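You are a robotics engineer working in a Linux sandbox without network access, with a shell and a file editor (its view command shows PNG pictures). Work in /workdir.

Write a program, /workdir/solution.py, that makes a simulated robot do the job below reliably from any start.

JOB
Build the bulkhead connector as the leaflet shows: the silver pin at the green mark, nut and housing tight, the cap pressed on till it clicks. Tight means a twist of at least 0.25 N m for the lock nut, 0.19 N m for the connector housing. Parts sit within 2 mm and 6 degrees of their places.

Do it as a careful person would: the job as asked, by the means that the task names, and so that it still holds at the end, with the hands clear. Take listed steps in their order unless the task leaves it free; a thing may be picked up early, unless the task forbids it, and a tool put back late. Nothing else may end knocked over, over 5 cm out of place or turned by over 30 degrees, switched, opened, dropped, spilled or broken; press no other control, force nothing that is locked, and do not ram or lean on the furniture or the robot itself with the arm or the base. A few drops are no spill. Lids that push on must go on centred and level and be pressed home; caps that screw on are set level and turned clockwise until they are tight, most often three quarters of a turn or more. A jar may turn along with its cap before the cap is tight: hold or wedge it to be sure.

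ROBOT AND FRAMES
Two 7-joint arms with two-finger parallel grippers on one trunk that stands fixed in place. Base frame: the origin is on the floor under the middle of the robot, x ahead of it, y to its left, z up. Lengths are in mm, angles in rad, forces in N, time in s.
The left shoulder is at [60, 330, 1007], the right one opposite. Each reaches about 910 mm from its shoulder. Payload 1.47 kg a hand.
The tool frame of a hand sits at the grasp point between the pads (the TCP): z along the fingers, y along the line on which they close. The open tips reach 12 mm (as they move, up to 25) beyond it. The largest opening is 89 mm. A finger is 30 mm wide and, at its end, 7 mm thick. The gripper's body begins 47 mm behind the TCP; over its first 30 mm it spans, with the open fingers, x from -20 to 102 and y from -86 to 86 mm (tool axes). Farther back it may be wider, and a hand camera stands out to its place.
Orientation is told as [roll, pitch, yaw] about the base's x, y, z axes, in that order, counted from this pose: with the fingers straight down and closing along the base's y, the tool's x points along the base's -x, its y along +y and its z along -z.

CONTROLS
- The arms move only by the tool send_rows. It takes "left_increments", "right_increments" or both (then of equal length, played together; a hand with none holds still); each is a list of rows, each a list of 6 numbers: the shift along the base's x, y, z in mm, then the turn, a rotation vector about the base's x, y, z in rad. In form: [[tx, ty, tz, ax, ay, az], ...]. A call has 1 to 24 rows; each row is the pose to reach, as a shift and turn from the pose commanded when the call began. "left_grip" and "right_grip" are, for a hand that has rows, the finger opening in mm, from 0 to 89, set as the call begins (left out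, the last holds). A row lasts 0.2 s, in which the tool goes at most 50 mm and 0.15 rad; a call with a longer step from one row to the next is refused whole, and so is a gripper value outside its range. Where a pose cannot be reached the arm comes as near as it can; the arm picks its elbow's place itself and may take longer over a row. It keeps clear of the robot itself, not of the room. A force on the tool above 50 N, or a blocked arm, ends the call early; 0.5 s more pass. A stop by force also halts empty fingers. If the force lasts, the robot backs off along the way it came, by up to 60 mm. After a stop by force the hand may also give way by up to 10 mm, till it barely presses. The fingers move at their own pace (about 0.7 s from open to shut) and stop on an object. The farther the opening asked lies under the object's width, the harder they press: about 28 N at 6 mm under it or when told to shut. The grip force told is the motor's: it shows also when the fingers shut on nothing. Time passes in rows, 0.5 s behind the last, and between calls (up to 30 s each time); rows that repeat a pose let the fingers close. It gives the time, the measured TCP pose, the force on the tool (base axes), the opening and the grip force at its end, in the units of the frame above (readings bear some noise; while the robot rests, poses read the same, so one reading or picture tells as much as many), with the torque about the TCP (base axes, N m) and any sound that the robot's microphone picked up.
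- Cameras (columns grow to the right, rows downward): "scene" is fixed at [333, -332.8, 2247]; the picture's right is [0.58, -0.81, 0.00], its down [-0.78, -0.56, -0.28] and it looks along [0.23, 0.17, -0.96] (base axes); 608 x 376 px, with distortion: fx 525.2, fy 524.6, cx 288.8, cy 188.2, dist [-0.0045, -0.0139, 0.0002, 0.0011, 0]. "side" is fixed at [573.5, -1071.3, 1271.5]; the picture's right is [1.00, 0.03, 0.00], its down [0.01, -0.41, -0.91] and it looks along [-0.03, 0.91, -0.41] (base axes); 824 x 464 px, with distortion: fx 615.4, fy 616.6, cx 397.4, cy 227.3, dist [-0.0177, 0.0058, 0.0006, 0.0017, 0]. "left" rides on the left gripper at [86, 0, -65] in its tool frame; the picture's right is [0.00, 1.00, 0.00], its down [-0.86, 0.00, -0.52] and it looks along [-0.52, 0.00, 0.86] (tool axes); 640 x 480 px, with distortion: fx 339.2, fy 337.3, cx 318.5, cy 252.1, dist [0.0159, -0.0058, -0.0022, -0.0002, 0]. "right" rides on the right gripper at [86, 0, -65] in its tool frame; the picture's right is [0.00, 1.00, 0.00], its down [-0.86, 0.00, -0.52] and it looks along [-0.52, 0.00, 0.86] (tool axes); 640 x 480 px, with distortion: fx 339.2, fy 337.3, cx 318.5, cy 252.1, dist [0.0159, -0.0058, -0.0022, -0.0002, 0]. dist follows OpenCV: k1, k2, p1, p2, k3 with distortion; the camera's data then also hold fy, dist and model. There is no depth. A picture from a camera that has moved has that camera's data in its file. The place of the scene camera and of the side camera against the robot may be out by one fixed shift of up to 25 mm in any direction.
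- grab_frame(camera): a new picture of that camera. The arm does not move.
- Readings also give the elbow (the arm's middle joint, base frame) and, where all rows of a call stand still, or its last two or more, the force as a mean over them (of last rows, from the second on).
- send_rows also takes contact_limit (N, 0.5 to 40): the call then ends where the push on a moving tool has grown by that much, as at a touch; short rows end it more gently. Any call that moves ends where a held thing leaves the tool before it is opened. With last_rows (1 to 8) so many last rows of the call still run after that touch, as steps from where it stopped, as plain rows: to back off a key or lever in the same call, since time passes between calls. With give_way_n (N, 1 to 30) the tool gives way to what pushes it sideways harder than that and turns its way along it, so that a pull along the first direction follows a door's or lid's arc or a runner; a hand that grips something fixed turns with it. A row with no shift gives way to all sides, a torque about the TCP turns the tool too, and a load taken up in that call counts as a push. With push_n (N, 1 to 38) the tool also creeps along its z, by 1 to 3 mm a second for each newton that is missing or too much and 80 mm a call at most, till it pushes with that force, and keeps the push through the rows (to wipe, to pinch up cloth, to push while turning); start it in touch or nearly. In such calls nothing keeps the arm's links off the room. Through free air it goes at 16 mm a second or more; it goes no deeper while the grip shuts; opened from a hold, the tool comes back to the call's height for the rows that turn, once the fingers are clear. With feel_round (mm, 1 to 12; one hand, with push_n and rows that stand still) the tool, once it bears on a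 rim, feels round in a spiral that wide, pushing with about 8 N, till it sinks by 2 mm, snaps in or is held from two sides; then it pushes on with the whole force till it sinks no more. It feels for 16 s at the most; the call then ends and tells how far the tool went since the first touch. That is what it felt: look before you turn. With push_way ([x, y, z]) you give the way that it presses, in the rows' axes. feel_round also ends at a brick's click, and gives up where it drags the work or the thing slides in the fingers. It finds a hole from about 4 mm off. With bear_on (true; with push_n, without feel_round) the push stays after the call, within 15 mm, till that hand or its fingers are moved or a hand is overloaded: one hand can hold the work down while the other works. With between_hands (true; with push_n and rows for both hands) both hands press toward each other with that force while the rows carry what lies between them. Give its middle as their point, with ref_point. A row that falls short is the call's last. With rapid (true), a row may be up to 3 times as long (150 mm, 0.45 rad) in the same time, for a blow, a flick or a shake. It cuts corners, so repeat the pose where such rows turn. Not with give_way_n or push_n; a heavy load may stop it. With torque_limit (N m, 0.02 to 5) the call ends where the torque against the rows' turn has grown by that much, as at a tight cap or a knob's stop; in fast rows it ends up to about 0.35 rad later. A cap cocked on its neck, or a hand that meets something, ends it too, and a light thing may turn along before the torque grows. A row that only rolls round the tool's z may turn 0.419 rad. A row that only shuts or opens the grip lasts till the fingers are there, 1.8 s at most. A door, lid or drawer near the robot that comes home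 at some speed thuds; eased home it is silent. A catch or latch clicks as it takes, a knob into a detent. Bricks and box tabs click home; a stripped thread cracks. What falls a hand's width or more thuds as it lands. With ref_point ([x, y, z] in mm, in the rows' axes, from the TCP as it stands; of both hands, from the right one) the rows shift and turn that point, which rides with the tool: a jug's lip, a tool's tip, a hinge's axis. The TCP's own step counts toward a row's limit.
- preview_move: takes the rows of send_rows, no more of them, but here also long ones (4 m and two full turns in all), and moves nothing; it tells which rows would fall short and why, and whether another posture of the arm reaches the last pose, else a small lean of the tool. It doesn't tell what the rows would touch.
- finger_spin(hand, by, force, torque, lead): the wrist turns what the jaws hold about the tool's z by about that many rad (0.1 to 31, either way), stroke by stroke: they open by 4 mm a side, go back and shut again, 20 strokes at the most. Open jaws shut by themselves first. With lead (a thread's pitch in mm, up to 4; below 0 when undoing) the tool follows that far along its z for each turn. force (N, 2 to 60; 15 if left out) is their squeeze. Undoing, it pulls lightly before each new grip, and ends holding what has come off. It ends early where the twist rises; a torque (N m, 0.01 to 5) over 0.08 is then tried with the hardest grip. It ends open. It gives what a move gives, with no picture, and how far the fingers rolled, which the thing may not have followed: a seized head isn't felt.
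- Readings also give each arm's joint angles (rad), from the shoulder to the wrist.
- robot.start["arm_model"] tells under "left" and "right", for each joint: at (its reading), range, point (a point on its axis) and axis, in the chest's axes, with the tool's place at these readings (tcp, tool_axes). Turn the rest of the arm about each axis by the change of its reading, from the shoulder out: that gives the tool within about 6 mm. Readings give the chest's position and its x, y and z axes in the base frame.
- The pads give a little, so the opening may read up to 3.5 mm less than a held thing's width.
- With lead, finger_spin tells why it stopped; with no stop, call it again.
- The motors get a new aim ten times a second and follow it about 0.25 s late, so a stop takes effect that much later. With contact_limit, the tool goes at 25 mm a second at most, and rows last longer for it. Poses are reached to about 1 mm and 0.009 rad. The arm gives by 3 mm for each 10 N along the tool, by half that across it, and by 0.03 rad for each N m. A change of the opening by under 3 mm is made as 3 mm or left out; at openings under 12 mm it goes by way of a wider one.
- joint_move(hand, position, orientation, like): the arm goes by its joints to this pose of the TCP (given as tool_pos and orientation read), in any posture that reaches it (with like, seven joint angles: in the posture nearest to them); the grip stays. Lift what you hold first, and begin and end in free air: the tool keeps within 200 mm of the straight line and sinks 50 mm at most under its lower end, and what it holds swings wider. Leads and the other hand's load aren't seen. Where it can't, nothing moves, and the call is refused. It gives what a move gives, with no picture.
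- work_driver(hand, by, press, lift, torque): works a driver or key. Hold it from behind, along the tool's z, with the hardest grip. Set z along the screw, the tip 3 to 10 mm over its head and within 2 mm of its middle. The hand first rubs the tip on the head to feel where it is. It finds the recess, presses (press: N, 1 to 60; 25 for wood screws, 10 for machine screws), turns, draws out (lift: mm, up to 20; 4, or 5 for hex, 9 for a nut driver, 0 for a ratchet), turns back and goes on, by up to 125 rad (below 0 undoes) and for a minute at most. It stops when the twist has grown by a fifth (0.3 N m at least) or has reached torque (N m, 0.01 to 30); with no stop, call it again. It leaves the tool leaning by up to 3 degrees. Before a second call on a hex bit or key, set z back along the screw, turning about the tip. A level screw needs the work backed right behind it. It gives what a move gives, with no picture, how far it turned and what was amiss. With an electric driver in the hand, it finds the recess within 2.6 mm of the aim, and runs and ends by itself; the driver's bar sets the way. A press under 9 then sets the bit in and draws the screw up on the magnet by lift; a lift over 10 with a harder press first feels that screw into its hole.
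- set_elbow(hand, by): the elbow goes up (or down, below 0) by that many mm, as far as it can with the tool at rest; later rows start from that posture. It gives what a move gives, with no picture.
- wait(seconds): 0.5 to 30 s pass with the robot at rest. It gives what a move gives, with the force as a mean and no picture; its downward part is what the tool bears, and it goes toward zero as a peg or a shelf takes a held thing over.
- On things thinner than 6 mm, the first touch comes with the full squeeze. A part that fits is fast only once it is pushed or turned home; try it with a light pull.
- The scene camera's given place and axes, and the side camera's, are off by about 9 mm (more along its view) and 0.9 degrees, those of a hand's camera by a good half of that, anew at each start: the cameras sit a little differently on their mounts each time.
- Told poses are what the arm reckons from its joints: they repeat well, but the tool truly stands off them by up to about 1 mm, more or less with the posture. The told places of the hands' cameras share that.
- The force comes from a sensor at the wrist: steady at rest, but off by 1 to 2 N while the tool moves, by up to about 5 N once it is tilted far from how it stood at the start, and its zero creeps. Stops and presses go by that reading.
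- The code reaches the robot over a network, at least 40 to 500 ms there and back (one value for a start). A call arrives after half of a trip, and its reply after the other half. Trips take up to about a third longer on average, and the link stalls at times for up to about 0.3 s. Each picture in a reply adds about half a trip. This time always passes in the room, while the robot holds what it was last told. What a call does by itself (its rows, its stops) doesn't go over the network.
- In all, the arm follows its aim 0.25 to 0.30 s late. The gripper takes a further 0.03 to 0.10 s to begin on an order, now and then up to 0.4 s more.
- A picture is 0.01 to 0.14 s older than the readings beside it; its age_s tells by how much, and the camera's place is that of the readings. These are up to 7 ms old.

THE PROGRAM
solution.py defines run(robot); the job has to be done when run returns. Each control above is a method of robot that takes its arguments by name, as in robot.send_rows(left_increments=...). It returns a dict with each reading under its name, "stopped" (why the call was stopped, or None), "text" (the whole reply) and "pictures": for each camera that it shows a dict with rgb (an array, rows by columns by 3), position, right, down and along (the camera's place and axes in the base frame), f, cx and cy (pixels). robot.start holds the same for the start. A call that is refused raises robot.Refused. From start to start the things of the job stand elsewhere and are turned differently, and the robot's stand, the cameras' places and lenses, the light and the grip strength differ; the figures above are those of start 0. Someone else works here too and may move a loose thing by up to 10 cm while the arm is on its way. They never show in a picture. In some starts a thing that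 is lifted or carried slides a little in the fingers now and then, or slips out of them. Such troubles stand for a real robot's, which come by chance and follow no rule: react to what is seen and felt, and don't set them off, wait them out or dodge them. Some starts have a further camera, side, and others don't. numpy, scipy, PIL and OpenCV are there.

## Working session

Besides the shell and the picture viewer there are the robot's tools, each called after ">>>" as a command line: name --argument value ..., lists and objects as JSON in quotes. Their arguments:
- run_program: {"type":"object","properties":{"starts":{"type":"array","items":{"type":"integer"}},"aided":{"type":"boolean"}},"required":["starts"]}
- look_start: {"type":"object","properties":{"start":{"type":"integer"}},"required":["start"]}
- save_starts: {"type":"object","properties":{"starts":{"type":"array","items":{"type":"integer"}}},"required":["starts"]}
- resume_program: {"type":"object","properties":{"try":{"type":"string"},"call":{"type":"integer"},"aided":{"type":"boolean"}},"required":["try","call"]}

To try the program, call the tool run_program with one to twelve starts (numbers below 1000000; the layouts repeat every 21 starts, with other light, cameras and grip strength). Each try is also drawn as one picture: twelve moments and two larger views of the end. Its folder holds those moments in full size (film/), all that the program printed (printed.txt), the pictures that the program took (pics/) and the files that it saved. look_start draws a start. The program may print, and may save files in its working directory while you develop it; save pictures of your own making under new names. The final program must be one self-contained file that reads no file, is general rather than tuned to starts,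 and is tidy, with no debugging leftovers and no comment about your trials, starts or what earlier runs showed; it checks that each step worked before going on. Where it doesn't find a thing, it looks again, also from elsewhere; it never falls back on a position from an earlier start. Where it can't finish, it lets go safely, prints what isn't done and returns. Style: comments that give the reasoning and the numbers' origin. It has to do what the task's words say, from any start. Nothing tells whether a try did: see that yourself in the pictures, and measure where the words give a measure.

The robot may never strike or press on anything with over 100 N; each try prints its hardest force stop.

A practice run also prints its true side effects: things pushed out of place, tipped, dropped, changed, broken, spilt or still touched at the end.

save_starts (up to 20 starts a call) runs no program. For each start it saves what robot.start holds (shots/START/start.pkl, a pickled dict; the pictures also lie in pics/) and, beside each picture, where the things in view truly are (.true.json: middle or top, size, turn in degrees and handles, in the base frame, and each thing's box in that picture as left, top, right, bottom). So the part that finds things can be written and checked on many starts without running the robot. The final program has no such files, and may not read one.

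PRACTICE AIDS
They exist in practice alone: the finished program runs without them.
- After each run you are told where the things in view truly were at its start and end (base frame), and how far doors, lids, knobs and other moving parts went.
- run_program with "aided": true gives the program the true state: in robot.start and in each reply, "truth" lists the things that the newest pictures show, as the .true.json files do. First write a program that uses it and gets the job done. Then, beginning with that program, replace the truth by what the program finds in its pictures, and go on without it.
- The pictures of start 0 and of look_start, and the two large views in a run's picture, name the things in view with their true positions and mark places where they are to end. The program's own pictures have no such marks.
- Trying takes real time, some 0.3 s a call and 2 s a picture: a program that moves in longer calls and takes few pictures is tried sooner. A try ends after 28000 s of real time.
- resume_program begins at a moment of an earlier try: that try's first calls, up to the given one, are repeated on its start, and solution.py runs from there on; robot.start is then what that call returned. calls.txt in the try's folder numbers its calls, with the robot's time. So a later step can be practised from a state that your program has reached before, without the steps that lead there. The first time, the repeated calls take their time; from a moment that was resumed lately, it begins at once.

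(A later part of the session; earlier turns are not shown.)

```bash
cd /workdir; cat src/g_plan.py src/h_bench.py
```

```text
# ---------------------------------------------------------------------------------------------
# Keeping clear of things, and choosing how to take them
# ---------------------------------------------------------------------------------------------

ON_ITS_SIDE = 50.0  # from this tilt on, a part is taken as one that lies


@dataclass
class Block:
    """Something in the way: an upright box with rounded corners that stands on the bench."""
    pose: Pose
    half: tuple
    radius: float
    top: float

    def beside(self, points):
        local = np.abs(self.pose.inverse().apply(points)[:, :2]) - self.half
        return np.linalg.norm(np.maximum(local, 0), axis=1) - self.radius

    def points(self):
        """Points all through it."""
        grid = self.pose.apply(lattice(*(span(-half - self.radius, half + self.radius, 4) for half in self.half), [0]))
        grid = grid[self.beside(grid) < 1, :2]
        return np.vstack([np.c_[grid, np.full(len(grid), z)] for z in span(BENCH, self.top, 8)])

    def distance(self, points):
        return np.hypot(np.maximum(self.beside(points), 0), np.maximum(points[:, 2] - self.top, 0)).min()


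def block_of(part, pose):
    axis = pose.axes[:, 2]
    return Block(Pose(part.middle(pose), spin(heading_of(axis))), (part.height / 2 * np.hypot(*axis[:2]), 0),
                 part.radius, part.top(pose))


def clearance(points, blocks):
    return min((block.distance(points) for block in blocks), default=np.inf)


def lift_needed(points, blocks, margin):
    """How far these points must rise to pass over everything by the margin."""
    tops = np.full(len(points), BENCH)
    for block in blocks:
        near = block.beside(points) < margin
        tops[near] = np.maximum(tops[near], block.top)
    return np.max(tops + margin - points[:, 2])


@dataclass
class Grasp:
    """A way to hold a part, and the pose in which it is to arrive."""
    arm: Arm
    part: Part
    hold: Pose  # the tool in the part's frame
    target: Pose
    gap: float = 7.0  # between each open finger and the part

    @property
    def opening(self):
        return round(self.part.width + 2 * self.gap)

    def room(self, pose, blocks):
        """How far the open hand stays from other things. What the part lies on may be touched."""
        hand = (pose @ self.hold).apply(hand_points(self.opening))
        ground = self.part.bottom(pose) + 2
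        if lift_needed(hand, [block for block in blocks if block.top < ground], 0) > 3:
            return 0.0
        return clearance(hand, [block for block in blocks if block.top >= ground])


def pinching(part, place, cover, heading, lean):
    """The tool's pose when the fingers, shut on a part, reach down to this place.

    Leaning fingers reach lowest with one corner. That goes just behind the place, so that
    the pads cover about two thirds as much of what lies above it as upright ones would."""
    axes = hand_axes(heading, lean)
    behind = np.clip(0.35 * cover / np.tan(np.radians(lean)), -13, 13)
    corner = place - behind * level(heading)
    return Pose(corner - axes @ [-np.copysign(PAD, lean), 0, tip_reach(part.width)], axes)


def holds(arm, part, source):
    """Ways to hold a part as it lies: how awkward each is, and the tool in the part's frame."""
    axis = source.axes[:, 2]
    if source.tilt > ON_ITS_SIDE:  # across its axis, with the fingers down to below its middle
        across = unit(np.cross(UP, axis))
        side = source.inverse() @ Pose(source.at, np.column_stack([axis, across, np.cross(axis, across)]))
        depth, waists = min(part.width / 2, 9), (68, 36, 20) if part in PINS else (0.45 * part.height,)
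        for along, heading, lean in itertools.product(waists, (0, 180), (-30, -19, 6, 19, 31, 45)):
            yield ((lean - 10) / 25) ** 2, side @ pinching(part, [along, 0, -depth], 1.5 * depth, heading, lean)
        return
    if source.tilt > 12:  # propped up on something: the fingers close along its level diameter
        headings = heading_of(source.axes.T @ -UP) + np.array([0, 180])
    else:
        headings = arm.outward(source.at) - source.yaw + np.arange(-120, 121, 10)
    for lean, heading in itertools.product((6, 12, 19, 25, 31, 38, 45), headings):
        if part is LOWER and abs(wrap(heading, 180)) < 33 and source.tilt < 1:
            continue  # a pad that lands on or beside the key flat would turn it in the fingers
        if part is GASKET and lean < 19:
            continue  # only the corner of a finger fits into its curve
        # The gasket would fold if squeezed across, so it is pinched by its wall.
        for wall in (0,) if part is not GASKET else (arm.sign,) if source.tilt < 1 else (1, -1):
            place = part.bite * UP + wall * part.face * level(heading + 90)
            yield ((lean - 19) / 11) ** 2, pinching(part, place, part.height - part.bite, heading, lean)


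def strain(arm, tool):
    """What it costs to work at a pose: little with reach to spare and the wrist near its middle."""
    spare = min(arm.spare(tool), arm.spare(tool.shifted(70 * UP)))
    if spare < 10:
        return np.inf
    return (wrap(tool.yaw - arm.outward(tool.at)) / 70) ** 2 + (max(45 - spare, 0) / 15) ** 2


def choose_grasp(arms, part, source, target, period, at_source, at_target):
    """The easiest clear way to carry a part to a target that may be turned by whole periods, or None."""
    options = []
    for arm in arms:
        for cost, hold in holds(arm, part, source):
            cost += strain(arm, source @ hold)
            heading = (target @ hold).yaw
            for aside in (0, 40, -40, 75, -75, 110, -110) if cost < np.inf else ():
                turn = arm.outward(target.at) + aside - heading
                if period:
                    turn -= wrap(turn, period)
                elif part in PINS:  # along or across the pitch circle, so that no miss ends in the next hole
                    turn += wrap(target.yaw - heading - turn, 90)
                turned = Pose(target.at, spin(turn) @ target.axes)
                options.append((cost + strain(arm, turned @ hold), Grasp(arm, part, hold, turned)))
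    best, least = None, np.inf
    for cost, grasp in sorted(options, key=lambda option: option[0]):
        if cost >= least:
            break
        for gap in (4.5,) if part is GASKET else (7.0, 4.0):
            grasp = replace(grasp, gap=gap)
            room = min(grasp.room(source, at_source), grasp.room(grasp.target, at_target))
            total = cost + (max(9 - room, 0) / 3) ** 2 + (7 - gap) / 3
            if room > 1.5 and total < least:
                best, least = grasp, total
    return best


# ---------------------------------------------------------------------------------------------
# The bench: what stands where, and moving about above it
# ---------------------------------------------------------------------------------------------

# Places to look down on. The first four cover the bench; the rest show what fingers or tall
# things hid from there.
LOOKOUTS = [(700, 350), (700, 100), (700, -150), (700, -400),
            (620, -480), (800, -280), (600, -230), (820, -30), (580, 20), (800, 230), (600, 260), (680, 470)]
# Views of the plate for calibration: distance, turn, lean, and how far beside it the camera aims.
PLATE_VIEWS = [(230, 0, 25, 90), (215, 70, 22, 0), (225, 0, 4, 0), (215, -70, 22, 0), (230, 0, 25, -90)]
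# Views of a fallen part from all sides: turn and lean.
ROUND_VIEWS = [(100, 0), (0, 0), (-100, 0), (0, 40)]


def on_bench(pose):
    """The pose without the tilt and the height that a fit may have given it."""
    return Pose(np.r_[pose.at[:2], BENCH], spin(pose.yaw))


class Bench:
    def __init__(self, robot):
        self.arms = [Arm(robot, side) for side in ("left", "right")]
        self.fixture = self.shell = self.rack = self.stand = None
        self.lying = {}  # part that is not yet mounted -> its pose
        self.fallen = set()  # those of them that do not stand as they should
        self.first_views, self.first_parts = [], None  # the bench as it was found
        self.built = 45.0  # height of the connector so far

    def nearer_arm(self, place):
        return min(self.arms, key=lambda arm: np.linalg.norm(place - arm.shoulder))

    def blocks(self, but=None, connector=True):
        """Everything in the way, but for one part and, if so wished, the connector."""
        if self.stand is None:  # nothing is known yet: stay above the tallest thing, a pin in the rack
            return [Block(Pose(np.zeros(3)), (2000, 2000), 0, BENCH + 90)]
        blocks = [Block(self.fixture, (44, 64), 6, BENCH + 24),
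                  Block(self.rack, (35, 63), 3, BENCH + 8), Block(self.rack, (35, 51), 3, BENCH + RACK_TOP),
                  Block(self.stand, (34, 48), 3, BENCH + 8), Block(self.stand, (34, 17), 3, BENCH + 14)]
        blocks += [Block(self.fixture, (0, 0), 29, BENCH + self.built)] * connector
        return blocks + [block_of(part, pose) for part, pose in self.lying.items() if part is not but]

    def skins(self):
        """Points all over the connector and the loose parts."""
        connector = Block(self.fixture, (0, 0), 29, BENCH + self.built)
        return np.vstack([connector.points()] + [pose.apply(part.skin) for part, pose in self.lying.items()])

    def free_spots(self, part, near):
        """Places on the mat with room for a part, the handiest first."""
        blocks = self.blocks(but=part)
        spots = [spot for spot in lattice(span(580, 740, 20), span(-400, 400, 25), [BENCH])
                 if clearance(spot[None], blocks) > max(part.radius, part.height / 2) + 22]
        return sorted(spots, key=lambda spot: np.linalg.norm(spot - near) + spot[0])[:25]

    def free_slots(self):
        return [slot for slot in self.rack.apply(SLOTS)
                if all(np.linalg.norm(slot - pose.at) > 6 for pose in self.lying.values())]

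    def safe_height(self, arm, tool, opening=0):
        """The lowest height of the TCP at which the hand and what it holds clear everything here."""
        cloud = hand_points(round(max(arm.opening, opening)))
        if arm.held:
            cloud = np.vstack([cloud, arm.held[1].apply(arm.held[0].cloud)])
        return tool.at[2] + lift_needed(tool.apply(cloud), self.blocks(), 12)

    def travel(self, arm, goal, opening=None):
        """Straight up, across no higher than need be, and straight down to the goal."""
        for other in self.arms:
            if other is not arm and other.tool.distance_to(other.parking) > 20:
                self.park(other)
        for again in range(3):
            way = 1 + arm.tool.distance_to(goal) + 2 * abs(goal.yaw - arm.tool.yaw)
            height = max(self.safe_height(arm, arm.tool.toward(goal, share), opening or 0)
                         for share in span(0, 1, 15 / way))
            risen = arm.tool.at[2] > height - 1 or arm.rise(height - arm.tool.at[2])
            stops = [goal.shifted((height - goal.at[2]) * UP)] if goal.at[2] < height - 1 else []
            arrived = risen and arm.glide(*stops, goal, opening=opening)
            self.check_hold(arm)
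            if arrived and (again or not arm.flipped):
                return
            self.park(arm)  # and start afresh from there
            arm.unwind()
        raise Stuck(f"the {arm.side} arm does not get to {np.round(goal.at)}")

    def park(self, arm):
        height = max(self.safe_height(arm, arm.tool.toward(arm.parking, share)) for share in span(0, 1, 0.04))
        if height > arm.tool.at[2]:
            arm.rise(height - arm.tool.at[2])
        if not arm.glide(arm.parking) or arm.flipped:
            arm.unwind()

    def check_hold(self, arm):
        """Notice a part that has left the fingers: they then shut further."""
        if arm.held:
            part = arm.held[0]
            if arm.opening < max(part.width - part.squeeze, 0) + 1 and arm.grip_force < 3 or arm.opening < 2:
                arm.held = None
                raise Missed(f"the {part.name} slipped out of the fingers")

    def look_at(self, place, distance, arm=None, turn=0.0, lean=31.0, opening=WIDE_OPEN):
        arm = arm or self.nearer_arm(place)
        tool = arm.outlook(place, distance, turn, lean)
        if tool is None:
            return None
        self.travel(arm, tool.shifted(max(self.safe_height(arm, tool, opening) - tool.at[2], 0) * UP), opening)
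        return arm.look()

    def overviews(self, lookouts):
        """Pictures of the bench, each taken only when it is asked for."""
        for x, y in lookouts:
            place = np.array([x, y, BENCH])
            arm = self.nearer_arm(place)
            view = self.look_at(place, 400, arm, turn=-arm.outward(place))
            if view:
                yield view

    def survey(self):
        """Calibrate both cameras, then find the fixture, the rack with its pins and all loose parts."""
        for arm in self.arms:
            arm.unwind()
        views = list(self.overviews(LOOKOUTS[:4]))
        self.fixture = self.shell = self.best_sighting(find_plate, views, "fixture")
        for arm in self.arms:
            self.calibrate(arm)
        self.rack = self.best_sighting(find_rack, views, "pin rack")
        for part in LOOSE:
            self.lying[part] = self.best_sighting(lambda view: self.find(view, part), views, part.name)
        self.read_rack()
        self.stand = Pose(self.lying[GASKET].at, self.fixture.axes)
        self.first_views, self.first_parts = views[:4], self.skins()

    def best_sighting(self, find, views, name):
        """The best-borne-out find in the pictures; with none, more are taken and added."""
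        found = max(map(find, views), key=lambda item: item[0])[1]
        more = self.overviews(LOOKOUTS[len(views):])
        while found is None:
            views.append(next(more, None))
            if views[-1] is None:
                raise Stuck(f"the {name} is nowhere to be seen")
            found = find(views[-1])[1]
        return found

    def find(self, view, part):
        def off_fixture(place):
            return np.hypot(*(place - self.fixture.at)[:2]) > 45

        support, pose = find_part(view, part, BENCH + part.start, off_fixture)
        if part is GASKET and self.stand and not (pose and pose.distance_to(self.stand) < 20):
            return find_part(view, part, BENCH, off_fixture)  # it has left its stand
        return support, pose

    def calibrate(self, arm):
        """Find how the camera really sits on the hand, from several views of the white plate."""
        traces = []
        for distance, turn, lean, aside in PLATE_VIEWS:
            place = self.fixture.at + 24 * UP + aside * level(arm.outward(self.fixture.at) + 90)
            view = self.look_at(place, distance, arm, turn, lean)
            if view:
                pose = best_pose(view, PLATE, around(self.fixture, 27, 3), width=3)
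                pose, support = fit([view], PLATE, pose, (5, 5, 10, 1, 1, 2))
                traces += [Trace(view, PLATE, pose, 2)] * bool(support > 0.5)
        if len(traces) < 4:
            raise Stuck(f"the {arm.side} camera does not show the fixture clearly")

        def plate(values):
            return nudged(self.fixture, np.r_[values[6:9], 0, 0, values[9]])

        def misses(values):
            arm.mount = nudged(CAMERA, values[:6])
            return np.concatenate([trace.misses(nudged(plate(values), error))
                                   for trace, error in zip(traces, values[10:].reshape(-1, 6))])

        # Unknown are the camera's mount, the plate's place and the arm's own small error at each view.
        slack = np.array([5, 5, 5, 0.5, 0.5, 0.5] + [15, 15, 0.3, 2] + [0.3, 0.3, 0.3, 0.1, 0.1, 0.1] * len(traces))
        self.fixture = on_bench(self.fixture)
        rough = least_squares(lambda scaled: np.r_[misses(scaled * slack), scaled], 0 * slack).x * slack
        values = adjust(misses, slack, rough)
        if np.median(np.abs(misses(values))) > 0.6:
            raise Stuck(f"the {arm.side} camera cannot be calibrated")
        self.fixture = self.shell = on_bench(plate(values))

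    def anchor(self, view, arm):
        """Measure fixture and shell anew in this picture, so that the arm's own errors drop out."""
        clouds = [self.shell.apply(np.vstack([circle(28, z)[:, :3] for z in (24, self.built)]))]
        if arm.held:
            clouds.append((view.tool @ arm.held[1]).apply(arm.held[0].cloud))
        view = view.without(*clouds)
        seat = self.fixture.inverse() @ self.shell
        fixture, support = fit([view], PLATE, self.fixture, (2, 2, 0.3, 0.01, 0.01, 0.7), reaches=(5, 2, 1.5))
        if support > 0.5:
            self.fixture = on_bench(fixture)
        # The shell has a millimetre of play in the fixture.
        shell, support = fit([view], FLANGE, self.fixture @ seat, (0.5, 0.5, 0.01, 0.01, 0.01, 0.7), reaches=(2, 1.5))
        self.shell = on_bench(shell) if support > 0.5 else self.fixture @ seat

    def read_rack(self):
        """Tell the silver pin from the gold ones."""
        for lean in (10, 22, 0):  # seen aslant, each pin shows its length
            view = self.look_at(self.rack.at + 50 * UP, 190, lean=lean)
            if view is None:
                continue
            rack = best_pose(view, RACK, around(on_bench(self.rack), 12, 2), 2)
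            rack, support = fit([view], RACK, rack, (3, 3, 0.3, 0.01, 0.01, 2))
            shaft = lattice([0], [0], span(30, 75, 2))
            gold = np.array([painted(view, rack.apply(slot + shaft), GOLD[0].paint) for slot in SLOTS])
            least, second = np.sort(gold)[:2]
            if support > 0.5 and least < 0.5 * second and second > 0.2:
                self.rack, self.lying[EARTH] = on_bench(rack), Pose(rack.apply(SLOTS[np.argmin(gold)]))
                others = sorted(rack.apply(np.delete(SLOTS, np.argmin(gold), 0)),
                                key=lambda place: np.linalg.norm(place - self.fixture.at))
                self.lying.update(zip(GOLD, map(Pose, others)))
                return
        raise Stuck("the silver pin cannot be told from the gold ones")

    def resight(self, part, view):
        """Where a part is in a last picture from just above, or None if it has been moved."""
        last = self.lying[part]
        if part in PINS:  # it stands where its hole is
            rack, support = fit([view], RACK, self.rack, (2, 2, 0.3, 0.01, 0.01, 1))
            return Pose((rack @ self.rack.inverse() @ last).at, last.axes) if support > 0.4 else last
        pose = check_part(view, part, last, 8)[1]
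        if pose is None or pose.distance_to(last) > 6:
            return None
        turn = wrap(pose.yaw - last.yaw, part.period or 360)
        return Pose(pose.at, spin(turn) @ last.axes) if abs(turn) < 10 else None

    def seek(self, part, last, trust=True):
        """Find a part that has been moved, put down or dropped. True if it is found.

        Mostly it stands upright near where it was last; without trust that is not assumed."""
        self.lying.pop(part, None)
        self.fallen.discard(part)
        near = [np.clip(last[:2], (600, -520), (820, 480))]
        pose = self.seek_upright(part, near) if trust else None
        pose = pose or self.seek_fallen(part) or self.seek_upright(part, LOOKOUTS)
        if pose:
            self.lying[part] = pose
        return bool(pose)

    def seek_upright(self, part, lookouts):
        if part not in PINS:
            return next(filter(None, (self.find(view, part)[1] for view in self.overviews(lookouts))), None)
        view = self.look_at(self.rack.at + RACK_TOP * UP, 200)
        self.rack = on_bench(fit([view], RACK, self.rack, (2, 2, 0.3, 0.01, 0.01, 1))[0])
        return next((Pose(slot) for slot in self.free_slots() if pin_in(view, np.r_[slot[:2], BENCH + RACK_TOP])), None)

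    def seek_fallen(self, part):
        """Compare the bench with the first pictures of it, then go round what is new."""
        doubtful, evidence = np.vstack([self.first_parts, self.skins()]), []
        for before in self.first_views:
            self.travel(before.arm, before.tool, WIDE_OPEN)
            evidence.append(Evidence(before.arm.look(), part, doubtful, before))
        shown, pose = find_fallen(evidence, part)
        if shown < 0.25:
            return None
        doubtful = np.vstack([block.points() for block in self.blocks()])
        self.lying[part] = pose  # so that the hand keeps clear of it
        views = [self.look_at(part.middle(pose), 190, turn=turn, lean=lean) for turn, lean in ROUND_VIEWS]
        views = list(filter(None, views))
        del self.lying[part]
        evidence += [Evidence(view, part, doubtful) for view in views]
        shown, pose = find_fallen(evidence, part, near=part.middle(pose))
        if shown < 0.5 or not views:
            return None
        pose = right_way_up(evidence, part, pose)
        if part not in PINS and pose.tilt < 3 and abs(pose.at[2] - BENCH) < 2.5:
            upright = max((check_part(view, part, on_bench(pose), 4) for view in views), key=lambda item: item[0])[1]
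            if upright:
                return upright
        self.fallen.add(part)
        return pose
```

```bash
cd /workdir; cat src/i_job.py src/j_run.py
```

```text
# ---------------------------------------------------------------------------------------------
# The job
# ---------------------------------------------------------------------------------------------

HOVER = 12.0  # a part is checked this far above the connector
# Where to try when a part does not go in: along the heading (the direction that the fingers do
# not centre), across it, and turned (degrees).
NUDGES = [(0, 0, 0), (1, 0, 0), (-1, 0, 0), (0, 0, 3), (0, 0, -3), (0, 0.9, 0), (0, -0.9, 0), (2, 0, 0), (-2, 0, 0)]
# A pin that has swung in the fingers misses by much more. Only on the rack is there room to feel that far.
RACK_NUDGES = [(along, 0, 0) for along in sorted(span(-12.5, 12.5, 2.5), key=abs)]


class Job:
    def __init__(self, robot):
        self.bench = Bench(robot)
        self.core = Pose(np.zeros(3), spin(KEY))  # the lower insert's axis and green mark in the shell's frame

    # Taking and setting down

    def take(self, grasp):
        arm, part, bench = grasp.arm, grasp.part, self.bench
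        pose = bench.lying[part]
        over = part.top(pose) - (pose @ grasp.hold).apply(hand_points(grasp.opening))[:, 2].min()
        bench.travel(arm, (pose @ grasp.hold).shifted((over + 22) * UP), grasp.opening)
        if part not in bench.fallen:
            pose = bench.resight(part, arm.look())
        if pose is None:
            raise Missed(f"the {part.name} is not where it was")
        goal = pose @ grasp.hold
        arm.glide(goal.shifted((over + 6) * UP))
        if part is GASKET or part in PINS and pose.tilt > ON_ITS_SIDE:
            # So thin a thing is squeezed out again unless the fingertips bear on what it lies on.
            arm.lower(goal.shifted(-3 * UP), 4, step=1)
            arm.follow([arm.tool.shifted(-UP)] * 2)
        else:
            arm.lower(goal, 5, step=2.5)
        if arm.tool.at[2] > goal.at[2] + (5 if part in bench.fallen else 3):
            raise Missed(f"the fingers touched something on their way to the {part.name}")
        arm.grip(part.width - part.squeeze)
        if abs(arm.opening - part.width + 1) > (3.5 if part.pinch else 4) or arm.opening < 2:
            arm.grip(grasp.opening)
            raise Missed(f"the fingers did not close on the {part.name}")
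        held = arm.tool.inverse() @ pose
        held.at[1] = grasp.hold.inverse().at[1]  # the fingers have pushed it into their middle
        arm.held = part, held
        del bench.lying[part]
        return pose

    def check_in_hand(self, arm, view):
        """Measure how the part sits in the fingers now; it may have slid between the pads."""
        part, held = arm.held
        if part in PINS:  # the camera sees a pin nearly end on, and it mirrors what is around it
            return
        # The soft seal is an oval while it is held.
        squash = Pose(np.zeros(3), np.diag([1, min((arm.opening + 0.8) / part.width, 1) if part is SEAL else 1, 1]))
        believed, frame = view.tool @ squash @ held, spin(view.tool.yaw)
        pivot = held.inverse().apply([0, 0, tip_reach(part.width) - 4])
        loose = 4 if part is GASKET else 0.3  # held by its wall, it can sag and swing
        slack = (2, 0.2, 2, loose, 1.5, 2 if part.period else loose)
        slides = [nudged(believed, np.array([x, 0, z, 0, pitch, 0]), frame, pivot)
                  for x, z, pitch in lattice(span(-9, 9, 1.5), span(-10, 5, 1.5), span(-12, 12, 4))]
        slid = best_pose(view, part.shape, [believed] + slides, width=0.9)
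        (pose, support), (other, more) = (fit([view], part.shape, start, slack, frame, pivot, reaches=(3, 2, 1.5))
                                          for start in (believed, slid))
        if more > support + 0.08:
            pose, support = other, more
        seen = view.tool.inverse() @ pose
        seen = Pose(seen.at, rot(rotvec(seen.axes)))
        # One picture is good to about 3 mm in depth and 4 degrees; within that the grip is the better guide.
        if support > 0.3 and (part is GASKET or seen.distance_to(held) > 3.5 or seen.angle_to(held) > 4.5):
            arm.held = part, seen

    def feel_in(self, arm, goal, within, nudges):
        """Lower the held part onto a pose, trying beside it if it stops more than so far above."""
        part, held = arm.held
        for along, across, turn in nudges:
            if turn and not part.period:
                continue
            tool = Pose(goal.at + spin(arm.tool.yaw) @ [along, across, 0], spin(turn) @ goal.axes) @ held.inverse()
            arm.rise(3 * bool(along or across or turn))
            arm.glide(Pose(np.r_[tool.at[:2], arm.tool.at[2]], tool.axes))
            arm.lower(tool, 6)
            self.bench.check_hold(arm)
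            if arm.tool.at[2] < tool.at[2] + within:
                arm.grip(part.width + 10)
                arm.held = None
                return True
        return False

    def insert(self, arm, seat):
        """Bring the held part to its seat (in the shell's frame, at bench height). True if it went in."""
        part, bench = arm.held[0], self.bench

        def hovering():
            return (bench.shell @ seat).shifted((bench.built + HOVER) * UP) @ arm.held[1].inverse()

        for _ in range(2):
            bench.travel(arm, hovering())
            for _ in range(3):
                view = arm.look()
                self.check_in_hand(arm, view)
                bench.anchor(view, arm)
                if arm.tool.distance_to(hovering()) < 3 and arm.tool.angle_to(hovering()) < 2.5:
                    break
                bench.travel(arm, hovering())
            fingers = arm.held[1].inverse().apply(hand_points(round(arm.opening)))[:, 2].min()
            low = max(part.rest - 1.5, part.floor - fingers)
            if self.feel_in(arm, (bench.shell @ seat).shifted(low * UP), 3 if part in PINS else 4, NUDGES):
                return True
        return False

    def set_down(self, arm, pose):
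        """Put the held part down on the mat, or stand a pin in the rack."""
        part, bench = arm.held[0], self.bench
        racked = part in PINS and pose.at[2] > BENCH + 2 and pose.tilt < 1
        bench.travel(arm, pose.shifted((45 if racked else 20) * UP) @ arm.held[1].inverse())
        if not racked:
            self.feel_in(arm, pose.shifted(-6 * UP), np.inf, NUDGES[:1])
        elif not self.feel_in(arm, pose.shifted(9 * UP), 6, RACK_NUDGES):
            self.let_go(arm)

    def let_go(self, arm):
        """Put the held part on a free spot of the mat, just as it hangs."""
        part, pose = arm.held[0], arm.tool @ arm.held[1]
        self.set_down(arm, part.resting(self.bench.free_spots(part, pose.at)[0], pose.axes))

    def stopovers(self, part):
        """Poses in which to put a part down, the most useful first, and the steps they may be turned by."""
        bench, source = self.bench, self.bench.lying[part]
        spots = bench.free_spots(part, source.at)

        def tilted(tilt):
            return rot(np.radians(tilt - source.tilt) * unit(np.cross(UP, source.axes[:, 2]))) @ source.axes

        if part not in PINS:  # let go at up to 32 degrees, even the housing rocks onto its base
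            for tilt, spot in itertools.product((0, 20, 32) if source.tilt > ON_ITS_SIDE else (0,), spots):
                yield part.resting(spot, tilted(tilt)), 1
        elif source.tilt < ON_ITS_SIDE or abs(source.tilt - 90) < 7:  # a propped pin is not seen well enough
            for slot in bench.free_slots():
                yield Pose(slot, tilted(0)), 1
        if source.tilt > ON_ITS_SIDE:  # it is easiest to stand up once its foot points away from the robot
            for foot, spot in itertools.product((0, 60, -60, 100, -100), spots):
                yield part.resting(spot, spin(foot - heading_of(-source.axes[:, 2])) @ tilted(90)), 360

    def plan(self, part, seat):
        """A grasp and True for the way to the connector, or else one that leaves the part better placed."""
        bench, source = self.bench, self.bench.lying[part]
        blocks = bench.blocks(but=part)
        goal = (bench.shell @ seat).shifted(max(part.rest, part.floor - part.bite) * UP)

        def way_home(start):
            return choose_grasp(bench.arms, part, start, goal, part.period, blocks, bench.blocks(part, False))

        grasp = part not in bench.fallen and way_home(source)
        if grasp:
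            return grasp, True
        for pose, period in self.stopovers(part):
            grasp = choose_grasp(bench.arms, part, source, pose, period, blocks, blocks)
            if grasp and (part in bench.fallen or way_home(grasp.target)):
                return grasp, False
        raise Stuck(f"there is no clear way to take the {part.name}")

    def mount(self, part, seat):
        """Fetch a part and put it on the connector. Gives the arm that did it."""
        bench, misses = self.bench, 0
        for _ in range(12):
            grasp, home = self.plan(part, seat)
            arm, trust, done = grasp.arm, True, False
            try:
                source = self.take(grasp)
                done = home and self.insert(arm, Pose(seat.at, bench.shell.axes.T @ grasp.target.axes))
                if not done:
                    self.set_down(arm, source if home else grasp.target)
            except Missed as trouble:
                print(f"{trouble}; looking again")
                misses += 1
                trust = misses < 2
            last = arm.tool.at
            at_connector = np.hypot(*(last - bench.shell.at)[:2]) < 60
            if at_connector:
                bench.built = max(bench.built, part.rest + part.height)
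            if done:
                return arm
            arm.rise(70)
            if not bench.seek(part, last, trust):
                if at_connector:  # it may have dropped into its place; the step's own check will tell
                    return arm
                raise Stuck(f"the {part.name} is lost")
        raise Stuck(f"the {part.name} could not be fitted")

    def inspect(self, part, seat, height, arm=None):
        """Where a part really sits on the connector, in the shell's frame, or None if it is not there."""
        bench = self.bench
        arm = arm or bench.nearer_arm(bench.shell.at)
        view = bench.look_at(bench.shell.at + (height + part.height) * UP, 160, arm, lean=20)
        bench.anchor(view, arm)
        expected = (bench.shell @ seat).shifted(height * UP)
        if part in (NUT, RING):  # what they sit on stands out above them
            view = view.without(bench.shell.apply(circle(24, bench.built)[:, :3]))
        pose = best_pose(view, part.shape, [expected.shifted(up * UP) for up in span(0, 30, 1.5)])
        pose, support = fit([view], part.shape, pose, (0.4, 0.4, 4, 2, 2, 3 if part.period else 0.01))
        return bench.shell.inverse() @ pose if support > 0.4 else None

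    def upright(self, arm, heading, tips, opening):
        """The tool straight down over the connector, its fingertips at this height."""
        place = self.bench.shell.at + (tips + tip_reach(opening)) * UP
        return Pose(place, hand_axes(arm.outward(place) + heading, 0))

    def press(self, part, force, heading=0.0):
        """Press a part down with the fingertips. Gives how far it still stands above its rest."""
        bench = self.bench
        arm = bench.nearer_arm(bench.shell.at)
        opening = 0 if part in (LOWER, CAP) else 2 * part.radius - (4 if part is GASKET else 6)
        top = part.rest + part.height
        bench.travel(arm, self.upright(arm, heading, bench.built + 30, opening), opening)
        arm.glide(self.upright(arm, heading, bench.built + 10, opening))
        arm.lower(self.upright(arm, heading, top - 2, opening), 5, step=2)
        arm.follow([arm.tool] * 8, push_n=force)
        above = arm.tool.at[2] - self.upright(arm, heading, top, opening).at[2]
        # The arm's aim has sunk by 0.7 mm a newton. Spread fingers open, lest they take the part along.
        arm.glide(arm.tool.shifted((bench.built + 20 - top + 0.7 * force) * UP), opening=1.15 * opening)
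        return above

    def tighten(self, part, tips, needed):
        """Screw a part down, fingertips at this height, until it bears the needed twist. Gives the turns."""
        arm = self.bench.nearer_arm(self.bench.shell.at)
        opening, stroke = part.width + 14, 2 * ROLL - 20

        def turned(angle):
            return self.upright(arm, ROLL - angle, tips - THREAD * angle / 360, part.width)

        self.bench.travel(arm, turned(0).shifted((self.bench.built + 30 - tips) * UP), opening)
        arm.glide(turned(0).shifted((part.rest + part.height + 5 - tips) * UP))
        if not arm.lower(turned(0), 6, step=4):
            raise Stuck(f"the fingers cannot get round the {part.name}")
        for strokes in range(12):  # it takes four turns at most, that is seven strokes
            zero, peak, angle = arm.twist, 0.0, 0.0
            arm.grip(part.width - 12)
            while angle < stroke - 5 and peak < 1.2 * needed:
                # Rows of 0.1 rad: the twist then overshoots no further than the pads would slip anyway.
                if not arm.follow([turned(a) for a in span(angle, stroke, 5.7)[1:]], torque_limit=0.22):
                    peak = self.bear(arm, 1.55 * needed + zero) - zero
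                angle = turned(0).yaw - arm.tool.yaw
            arm.grip(opening)
            if peak >= 1.2 * needed:
                arm.rise(self.bench.built + 14 - tips)
                return (strokes * stroke + angle) / 360
            arm.glide(turned(0))
        raise Stuck(f"the {part.name} does not get tight")

    def bear(self, arm, twist):
        """Turn on in small steps, reading the twist at rest, until it reaches this. Gives the highest."""
        peak = -np.inf
        for _ in range(10):
            arm.follow([Pose(arm.tool.at, spin(-1.7) @ arm.tool.axes)] * 3)
            peak = max(peak, arm.twist)
            if peak > twist:
                break
        return peak

    # The steps of the leaflet

    def fit_part(self, part, seat=Pose(np.zeros(3))):
        """Mount a part and see that it sits; one that seems to hang too high is pressed home."""
        arm, felt_home = self.mount(part, seat), False
        for heading in (0, 90, 45, None):
            pose = self.inspect(part, seat, part.rest, arm)
            if pose and (felt_home or pose.at[2] < part.rest + 2.5 and pose.tilt < 7):
                return pose
            felt_home = heading is not None and self.press(part, 10, heading) < 1.5
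        raise Stuck(f"the {part.name} does not sit in its place")

    def gasket(self):
        """Dropped over the barrel, it tends to hang on the thread; it is pressed down all round."""
        self.mount(GASKET, Pose(np.zeros(3)))
        heights = [np.inf]
        for heading in (90, 0, 45, -45, 90, 0):
            heights.append(self.press(GASKET, 10, heading))
            if max(heights[-2:]) < 2:
                return
        raise Stuck("the gasket does not lie flat on the flange")

    def screw_on(self, part, tips, needed, home):
        """Set a threaded part on, tighten it, and see that it has run all the way down."""
        self.fit_part(part)
        travel = THREAD * self.tighten(part, tips, needed)
        self.bench.built = max(self.bench.built - travel, home + part.height, 45)
        if part.rest - travel > home + 1:
            raise Stuck(f"the {part.name} has jammed on its thread")

    def nut(self):
        self.screw_on(NUT, 30.2, 0.25, 28)

    def lower_insert(self):
        pose = self.fit_part(LOWER, self.core)
        self.core = Pose(np.r_[pose.at[:2], 0], spin(pose.yaw))

    def hole(self, number):
        """A hole of the lower insert in the shell's frame; number 0 is at the green mark."""
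        return self.core @ Pose(PITCH_CIRCLE * level(60 * number), spin(60 * number))

    def read_holes(self, arm, pins):
        """What stands in each hole, seen from above; if not so many pins, it looks again otherwise."""
        bench = self.bench
        for turn, lean in ((0, 28), (50, 28), (-50, 22)):
            view = bench.look_at(bench.shell.at + EARTH.mouth * UP, 150, arm, turn, lean)
            bench.anchor(view, arm)
            found = [pin_in(view, (bench.shell @ self.hole(number)).apply(EARTH.mouth * UP)) for number in range(6)]
            if found[0] == EARTH.name and found.count(None) == 6 - pins:
                break
        return found

    def pins(self):
        bench, found = self.bench, [None] * 6
        for count, pin in enumerate(PINS, 1):
            for _ in range(3):
                # The holes nearest the robot come first, where they hide least from the camera.
                number = next(number for number in (0, 5, 4, 3, 1, 2) if not found[number])
                now = self.read_holes(self.mount(pin, self.hole(number)), count)
                if now[0] == EARTH.name and now.count(None) == 6 - count:
                    found = now
                    break
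                if pin is EARTH and pin.name in now:  # in the wrong hole: it is drawn out again
                    bench.lying[pin] = (bench.shell @ self.hole(now.index(pin.name))).shifted(pin.rest * UP)
                    bench.built = pin.mouth
                elif not bench.seek(pin, bench.shell.at):
                    break
            if found.count(None) != 6 - count:
                raise Stuck(f"a {pin.name} is not in its hole")

    def seal(self):
        self.fit_part(SEAL, self.core)

    def upper_insert(self):
        self.fit_part(UPPER, self.core)

    def housing(self):
        self.screw_on(HOUSING, 55, 0.19, 38)

    def ring(self):
        self.fit_part(RING)

    def cap(self):
        for arm in self.bench.arms:
            arm.heard.clear()
        self.fit_part(CAP)
        for force in (20, 28, 36):
            self.press(CAP, force)
            if any("snap" in arm.heard for arm in self.bench.arms):
                return
        raise Stuck("the cap does not click")


def run(robot):
    job = Job(robot)
    steps = [("finding the parts", job.bench.survey), ("gasket", job.gasket), ("lock nut", job.nut),
             ("lower insert", job.lower_insert), ("pins", job.pins), ("seal disc", job.seal),
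             ("upper insert", job.upper_insert), ("housing", job.housing), ("coding ring", job.ring),
             ("cap", job.cap)]
    try:
        while steps:
            steps[0][1]()
            steps.pop(0)
    except (Stuck, robot.Refused) as trouble:
        print(f"Stopped: {trouble}. Not done: {', '.join(name for name, _ in steps)}.")
    for arm in job.bench.arms:
        with contextlib.suppress(Stuck, Missed, robot.Refused):
            if arm.held:
                job.let_go(arm)
        with contextlib.suppress(robot.Refused):
            job.bench.park(arm)
```

```bash
cd /workdir; cat dev/z_debug.py; cat dev/off.py dev/vm.py dev/sub.py dev/ex17.py
```

```text
# ---- debug tail ----
import pickle as _pk, sys as _sys, time as _time, traceback as _tb
np.set_printoptions(precision=1, suppress=True, linewidth=200)
_LOG = open('log.txt', 'w'); _N = [0, 0]; _T = {}
_NAMES = {GASKET: 'flange gasket', NUT: 'lock nut', LOWER: 'lower insert', SEAL: 'seal disc', UPPER: 'upper insert', HOUSING: 'connector housing', RING: 'coding ring', CAP: 'dust cap', EARTH: 'earth pin', **{p: 'contact pin' for p in GOLD}}
def _log(*a):
    print(*a, file=_LOG); _LOG.flush()
_print = print
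def print(*a, **k):
    if 'file' not in k: _log('PRINT', *a)
    _print(*a, **k)
def _notes(r):
    return [l[:200].replace('the force on the tool changed by as much as was asked; the commanded pose now lies on the row','F').split(chr(39)+'s line')[0] for l in r['text'].split('\n') if l and not l.startswith(('left_', 'right_', 'chest', 'time:', 'stops so far')) and 'joints allow' not in l]
def _wrap(cls, name):
    def deco(f):
        old = getattr(cls, name); setattr(cls, name, lambda *a, **k: f(old, *a, **k))
    return deco
def _ps(p):
    return 'None' if p is None else '%s yaw %.1f tilt %.1f' % (p.at, p.yaw, p.tilt)
def _truth(part, pose):
    c = pose.apply([0, 0, part.height / 2]); ts = [t for t in _T.get('now', []) if t['name'] == _NAMES[part]]
    if not ts: return 'no truth'
    t = min(ts, key=lambda t: np.linalg.norm(c - t['centre']))
    if part is LOWER: c = pose.apply([0, 1, part.height / 2])
    return 'err %s dyaw %.1f truetilt %s' % (c - t['centre'], wrap(pose.yaw - t['yaw'], part.period) if part.period else 0, t['tilt'])
@_wrap(Arm, 'look')
def _(old, s):
    r = s.robot.grab_frame(camera=s.side); _N[0] += 1; _N[1] += 1
    _T['now'] = r.get('truth', []); who = _sys._getframe(2).f_code.co_name
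    d = dict(pictures=r['pictures'], truth=_T['now'], mount=(s.mount.at, s.mount.axes), state={k: v for k, v in s.reply.items() if k not in ('pictures', 'arm_model')},
             held=s.held and (s.held[0].name, s.held[1].at, s.held[1].axes))
    b = _T['job'].bench
    d['bench'] = {k: (getattr(b, k).at, getattr(b, k).axes) for k in ('fixture', 'shell', 'rack') if getattr(b, k)}; d['built'] = b.built; d['core'] = (_T['job'].core.at, _T['job'].core.axes)
    name = 'v%03d_%s_%s' % (_N[0], _T.get('step', ''), who); _pk.dump(d, open(name + '.pkl', 'wb')); _log('  look', name, 'call', _N[1])
    return View(r['pictures'][s.side], s)
@_wrap(Arm, 'follow')
def _(old, s, poses, opening=None, **k):
    ok = old(s, poses, opening, **k); _N[1] += (len(poses) + 21) // 22
    who = _sys._getframe(2).f_code.co_name; e = s.tool.at - poses[-1].at
    if who != 'glide' or not ok or _notes(s.reply) or np.linalg.norm(e) > 2:
        _log('    %s %s t%.0f n%d' % (s.side[0], who, s.reply['time'], len(poses)), s.tool.at, 'e', e, 'h%.0f' % s.tool.yaw, 'F', s.force, 'Mz', s.twist, 'w', s.opening, s.grip_force, _notes(s.reply) or '')
    return ok
@_wrap(Arm, 'unwind')
def _(old, s):
    r = old(s); _N[1] += 1; _log("  unwind", r, s.side, s.tool.at, s.joints, _notes(s.reply) or ""); return r
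@_wrap(Bench, 'calibrate')
def _(old, s, arm):
    old(s, arm); _log('  calib', arm.side, arm.mount.at - CAMERA.at, np.degrees(rotvec(arm.mount.axes @ CAMERA.axes.T)).round(2).tolist(), _ps(s.fixture))
@_wrap(Bench, 'anchor')
def _(old, s, view, arm):
    old(s, view, arm); t = [(t['centre'][:2], t['yaw']) for t in _T['now'] if t['name'] == 'connector shell']
    _log('  anchor', _ps(s.fixture), '| shell', _ps(s.fixture.inverse() @ s.shell), t, _T['fits'][-2:])
_fit = fit
def fit(*a, **k):
    r = _fit(*a, **k); _T.setdefault('fits', []).append(round(float(r[1]), 2)); return r
@_wrap(Job, 'take')
def _(old, s, grasp):
    src = s.bench.lying[grasp.part]; t = src @ grasp.hold; u = grasp.target @ grasp.hold; ln = lambda t: np.degrees(np.arcsin(t.axes[2, 0]))
    _log(' take', grasp.part.name, grasp.arm.side, 'h%.0f lean %.0f -> h%.0f lean %.0f gap %.0f' % (t.yaw, ln(t), u.yaw, ln(u), grasp.gap), _ps(src), 'to', grasp.target.at, 'spare %.0f %.0f' % (grasp.arm.spare(t), grasp.arm.spare(u)))
    return old(s, grasp)
@_wrap(Bench, 'resight')
def _(old, s, part, view):
    p = old(s, part, view); _log('  resight', _ps(p), _T['fits'][-1:], _truth(part, p) if p else ''); return p
@_wrap(Job, 'read_holes')
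def _(old, s, arm, n):
    r = old(s, arm, n); _log('  holes', r); return r
@_wrap(Bench, 'seek')
def _(old, s, part, last, trust=True):
    t0 = _time.process_time(); r = old(s, part, last, trust); p = s.lying.get(part)
    _log('  SEEK', part.name, 'trust', trust, r, 'fallen', part in s.fallen, _ps(p), 'axis h%.0f' % heading_of(p.axes[:, 2]) if p else '', _truth(part, p) if p else '', 'cpu %.0f' % (_time.process_time() - t0)); return r
_ff = find_fallen
def find_fallen(ev, part, near=None):
    r = _ff(ev, part, near); _log('  find_fallen %.2f' % r[0], len(ev), part.middle(r[1]), 'tilt %.0f' % r[1].tilt); return r
@_wrap(Job, 'set_down')
def _(old, s, arm, pose):
    _log('  set_down', _ps(pose)); return old(s, arm, pose)
@_wrap(Job, 'check_in_hand')
def _(old, s, arm, view):
    part, a = arm.held; old(s, arm, view); b = arm.held[1]; F = spin(view.tool.yaw); A, B = view.tool @ a, view.tool @ b
    _log('  inhand', part.name, 'moved', (B.at - A.at) @ F, np.degrees(rotvec(B.axes @ A.axes.T)) @ F, _T['fits'][-2:], '| before', _truth(part, A), '| after', _truth(part, B))
@_wrap(Job, 'inspect')
def _(old, s, part, seat, height, *a):
    p = old(s, part, seat, height, *a); _log('  inspect', part.name, 'want', height, _ps(p), _T['fits'][-1:], _truth(part, s.bench.shell @ (p or seat.shifted(height * UP)))); return p
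@_wrap(Job, 'press')
def _(old, s, *a):
    r = old(s, *a); _log('  press', a[0].name, a[1:], 'above %.1f' % r); return r
@_wrap(Job, '__init__')
def _(old, s, robot):
    old(s, robot); _T['job'] = s
def _step(cls, n):
    @_wrap(cls, n)
    def _(old, s, *a):
        _T['step'] = n; _log('STEP', n, 'call', _N[1], 'cpu %.0f' % _time.process_time())
        if n == _STOP_AT: raise Stuck('debug stop')
        return old(s, *a)
_STOP_AT = None
_step(Bench, 'survey')
for _n in ('gasket', 'nut', 'lower_insert', 'pins', 'seal', 'upper_insert', 'housing', 'ring', 'cap'): _step(Job, _n)
_run = run
def run(robot):
    try: _run(robot)
    except Exception: _log(_tb.format_exc()); raise
    _log('END call', _N[1], 'cpu %.0f' % _time.process_time())
import sys,glob,pickle,os,time
sys.path.insert(0,'/workdir/dev')
def _load():
    src=''.join(open(f).read() for f in sorted(glob.glob('/workdir/src/[a-y]_*.py')))
    open('/tmp/sol.py','w').write(src); exec(compile(src,'/tmp/sol.py','exec'),globals())
_load()
np.set_printoptions(precision=2,suppress=True,linewidth=180)
def tool_of(st,h): return Pose(np.array(st[h+'_tool_pos']),Rotation.from_euler('xyz',st[h+'_orientation']).as_matrix()@np.diag([-1.,1,-1]))
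def view(f,mount=None):
    r=pickle.load(open(f,'rb')); h=list(r['pictures'])[0]; st=r['state']
    m=mount[h] if isinstance(mount,dict) else mount
    import types; v=View(r['pictures'][h],types.SimpleNamespace(side=h,tool=tool_of(st,h),opening=st[h+'_grip_width'],mount=m or (Pose(*r['mount']) if 'mount' in r else CAMERA),held=None)); v.r=r; v.side=h; v.truth={t['name']:t for t in r.get('truth',[])}; v.file=f
    return v
def show(ims,cols=3,scale=1,out='/workdir/pics/m.png'):
    ims=[np.clip(i,0,255).astype(np.uint8) for i in ims]; ims=[np.dstack([i]*3) if i.ndim==2 else i for i in ims]
    if scale!=1: ims=[cv2.resize(i,None,fx=scale,fy=scale,interpolation=cv2.INTER_AREA if scale<1 else cv2.INTER_CUBIC) for i in ims]
    H=max(i.shape[0] for i in ims); W=max(i.shape[1] for i in ims); rows=(len(ims)+cols-1)//cols
    o=np.zeros((rows*H,cols*W,3),np.uint8)
    for k,i in enumerate(ims): o[(k//cols)*H:(k//cols)*H+i.shape[0],(k%cols)*W:(k%cols)*W+i.shape[1]]=i
    cv2.imwrite(out,o[...,::-1])
RUNS={2:'runs/019_start2',**{s:f'runs/020_start{s}' for s in (1,3,4,5,11,19,20)}}
def mounts(s):
    c=pickle.load(open('/workdir/dev/cal0.pkl','rb')); return {h:nudged(CAMERA,c[s,h][:6]) for h in ('left','right')}
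def overlay(v,items,half=None,scale=4,centre=None):
    """items: (shape,pose). crop round the first"""
    sh,p=items[0]; e=sh.edges(p.inverse().apply(v.camera.at)); px=v.project(p.apply(e[:,:3]))
    c=(px.min(0)+px.max(0))/2 if centre is None else centre
    half=half or int((px.max(0)-px.min(0)).max()/2+12)
    sc=scale if scale<20 else scale/(2*half)
    M=np.array([[sc,0,sc*(half-c[0])],[0,sc,sc*(half-c[1])]])
    n=int(round(2*half*sc))
    im=np.clip(cv2.warpAffine(v.rgb*(0.7+0.3*v.free[...,None]).astype(np.float32),M,(n,n),flags=cv2.INTER_CUBIC),0,255).astype(np.uint8)
    for sh,p in items:
        e=seen_edges(v,sh,p)
        for q in v.project(p.apply(e[:,:3])): cv2.circle(im,tuple(np.round((M[:,:2]@q+M[:,2])*8).astype(int)),8,(255,0,255),-1,cv2.LINE_AA,3)
    return im
def label(im,t):
    im=np.ascontiguousarray(np.clip(im,0,255).astype(np.uint8))
    for k,l in enumerate(str(t).split('\n')): cv2.putText(im,l,(3,14+15*k),0,.45,(0,0,0),3); cv2.putText(im,l,(3,14+15*k),0,.45,(255,255,0),1)
    return im
def ortho(v,c,half=80,res=.25,step=10):
    g=np.arange(-half,half+1e-6,res); X,Y=np.meshgrid(-g,-g,indexing='ij')
    im=v.colours(np.stack([c[0]+X,c[1]+Y,np.full_like(X,c[2])],-1)); im=np.clip(im,0,255).astype(np.uint8); ov=im.copy(); n=len(g)
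    for k in np.arange(-(half//step)*step,half+.1,step):
        p=int(round((k+half)/res)); col=(255,0,255) if k==0 else (0,255,255); cv2.line(ov,(p,0),(p,n),col,1); cv2.line(ov,(0,p),(n,p),col,1)
    return cv2.addWeighted(im,.75,ov,.25,0)
"""vm.py run pattern... : montage of saved views (cropped), with the held part's believed outline"""
import sys; sys.path.insert(0,'/workdir/dev')
from off import *
PARTS={p.name:p for p in LOOSE+PINS}
if __name__=='__main__':
    a=sys.argv[1:]; full='-f' in a; a=[x for x in a if x!='-f']
    fs=[]
    for x in a:
        r,p=x.split('/'); fs+=sorted(glob.glob(f'/workdir/runs/{r}*/v*{p}*.pkl'))
    ims=[]
    for f in fs[:24]:
        v=view(f); im=255*(np.clip(v.rgb,0,255)/255)**.8
        ims.append(label(im if full else im[100:460,120:520],f.split('/')[-2]+'\n'+os.path.basename(f)[:-4]))
    show(ims,3 if full else 5)
def sub(f,a,b,n=1):
    s=open('/workdir/src/'+f).read(); assert s.count(a)==n,(f,a,s.count(a)); open('/workdir/src/'+f,'w').write(s.replace(a,b))
def between(f,a,b,new):
    s=open('/workdir/src/'+f).read(); i=s.index(a); j=s.index(b,i) if b else len(s); open('/workdir/src/'+f,'w').write(s[:i]+new+s[j:])
import sys; sys.path.insert(0,'/workdir/dev')
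from off import *
from multiprocessing import Pool
P={p.name:p for p in LOOSE+PINS}
def case(r,k):
    d=pickle.load(open(f'{r}/drop{k}.pkl','rb')); g=lambda n:[view(f) for f in sorted(glob.glob(f'{r}/v*_d{k}{n}_*.pkl'))]
    ref,now,close=g('ref'),g('now'),g('close'); part=P[d['part']]
    b=Bench.__new__(Bench); B=close[0].r['bench']; b.fixture,b.shell,b.rack=(Pose(*B[n]) for n in('fixture','shell','rack')); b.stand=Pose(*d['stand']); b.built=45
    b.lying={replace(P[n]):Pose(a,x) for n,a,x in d['lying']}
    old=min([t for v in ref for t in v.r['truth'] if t['name']==d['truth']['name'] and all(np.linalg.norm(p.middle(q)-t['centre'])>6 for p,q in b.lying.items())] ,key=lambda t:t['tilt'])
    return d,part,b,ref,now,close,Pose(np.array(old['centre'])-part.height/2*UP)
def draw(v,im,part,pose,c,half):
    c=v.project(c[None])[0]; sc=128/half; M=np.array([[sc,0,sc*(half-c[0])],[0,sc,sc*(half-c[1])]])
    o=np.clip(cv2.warpAffine(im,M,(256,256)),0,255).astype(np.uint8)
    if o.ndim==2: o=np.dstack([o]*3)
    if pose:
      for z,col in ((0,(255,0,255)),(part.height,(0,255,0))):
        rr=[t[1] for t in part.shape.tubes if t[2]<=z<=t[3]+1][-1]
        for q in v.project(pose.apply(circle(rr,z)[:,:3])): cv2.circle(o,tuple(np.round(M[:,:2]@q+M[:,2]).astype(int)),1,col,-1)
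    return o
def job(a):
    d,part,b,ref,now,close,old=case(*a); t=d['truth']; c=np.array(t['centre']); t0=time.time()
    ev=[Evidence(v,part,old.apply(part.skin),u) for v,u in zip(now,ref)]
    s1,p1=find_fallen(ev,part); t1=time.time()
    doubt=np.vstack([x.points() for x in b.blocks()])
    ev2=ev+[Evidence(v,part,doubt) for v in close]
    s2,p2=find_fallen(ev2,part,part.middle(p1)); p2=right_way_up(ev2,part,p2)
    f=lambda s,p:'%.2f %s tilt %3.0f h %4.0f'%(s,(part.middle(p)-c).round(1),p.tilt,heading_of(p.axes[:,2]))
    txt=f"{a[0][9:]} {a[1]} {part.name[:6]} tilt {t['tilt']} | {f(s1,p1)} | {f(s2,p2)} | {t1-t0:.1f} {time.time()-t1:.1f}s"
    e=max(ev,key=lambda e:-np.linalg.norm(e.view.project(c[None])[0]-[320,240]))
    return txt,[label(draw(e.view,127*(e.inside+1),part,p1,c,50),f'{a[0][14:]} {a[1]}'),draw(close[0],127*(ev2[len(ev)].inside+1),part,None,c,100),draw(close[0],close[0].rgb,part,p2,c,100)]
def cases():
    out=[]
    for r in sorted(glob.glob('runs/029*')):
        for k in range(9):
            t=pickle.load(open(f'{r}/drop{k}.pkl','rb'))['truth']
            if t['tilt']>=4 or t['centre'][2]>=790: out.append((r,k))
    return out
if __name__=='__main__':
    res=Pool(2).map(job,cases())
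    for t,_ in res: print(t)
    show([i for _,ims in res for i in ims],9,.62)
```

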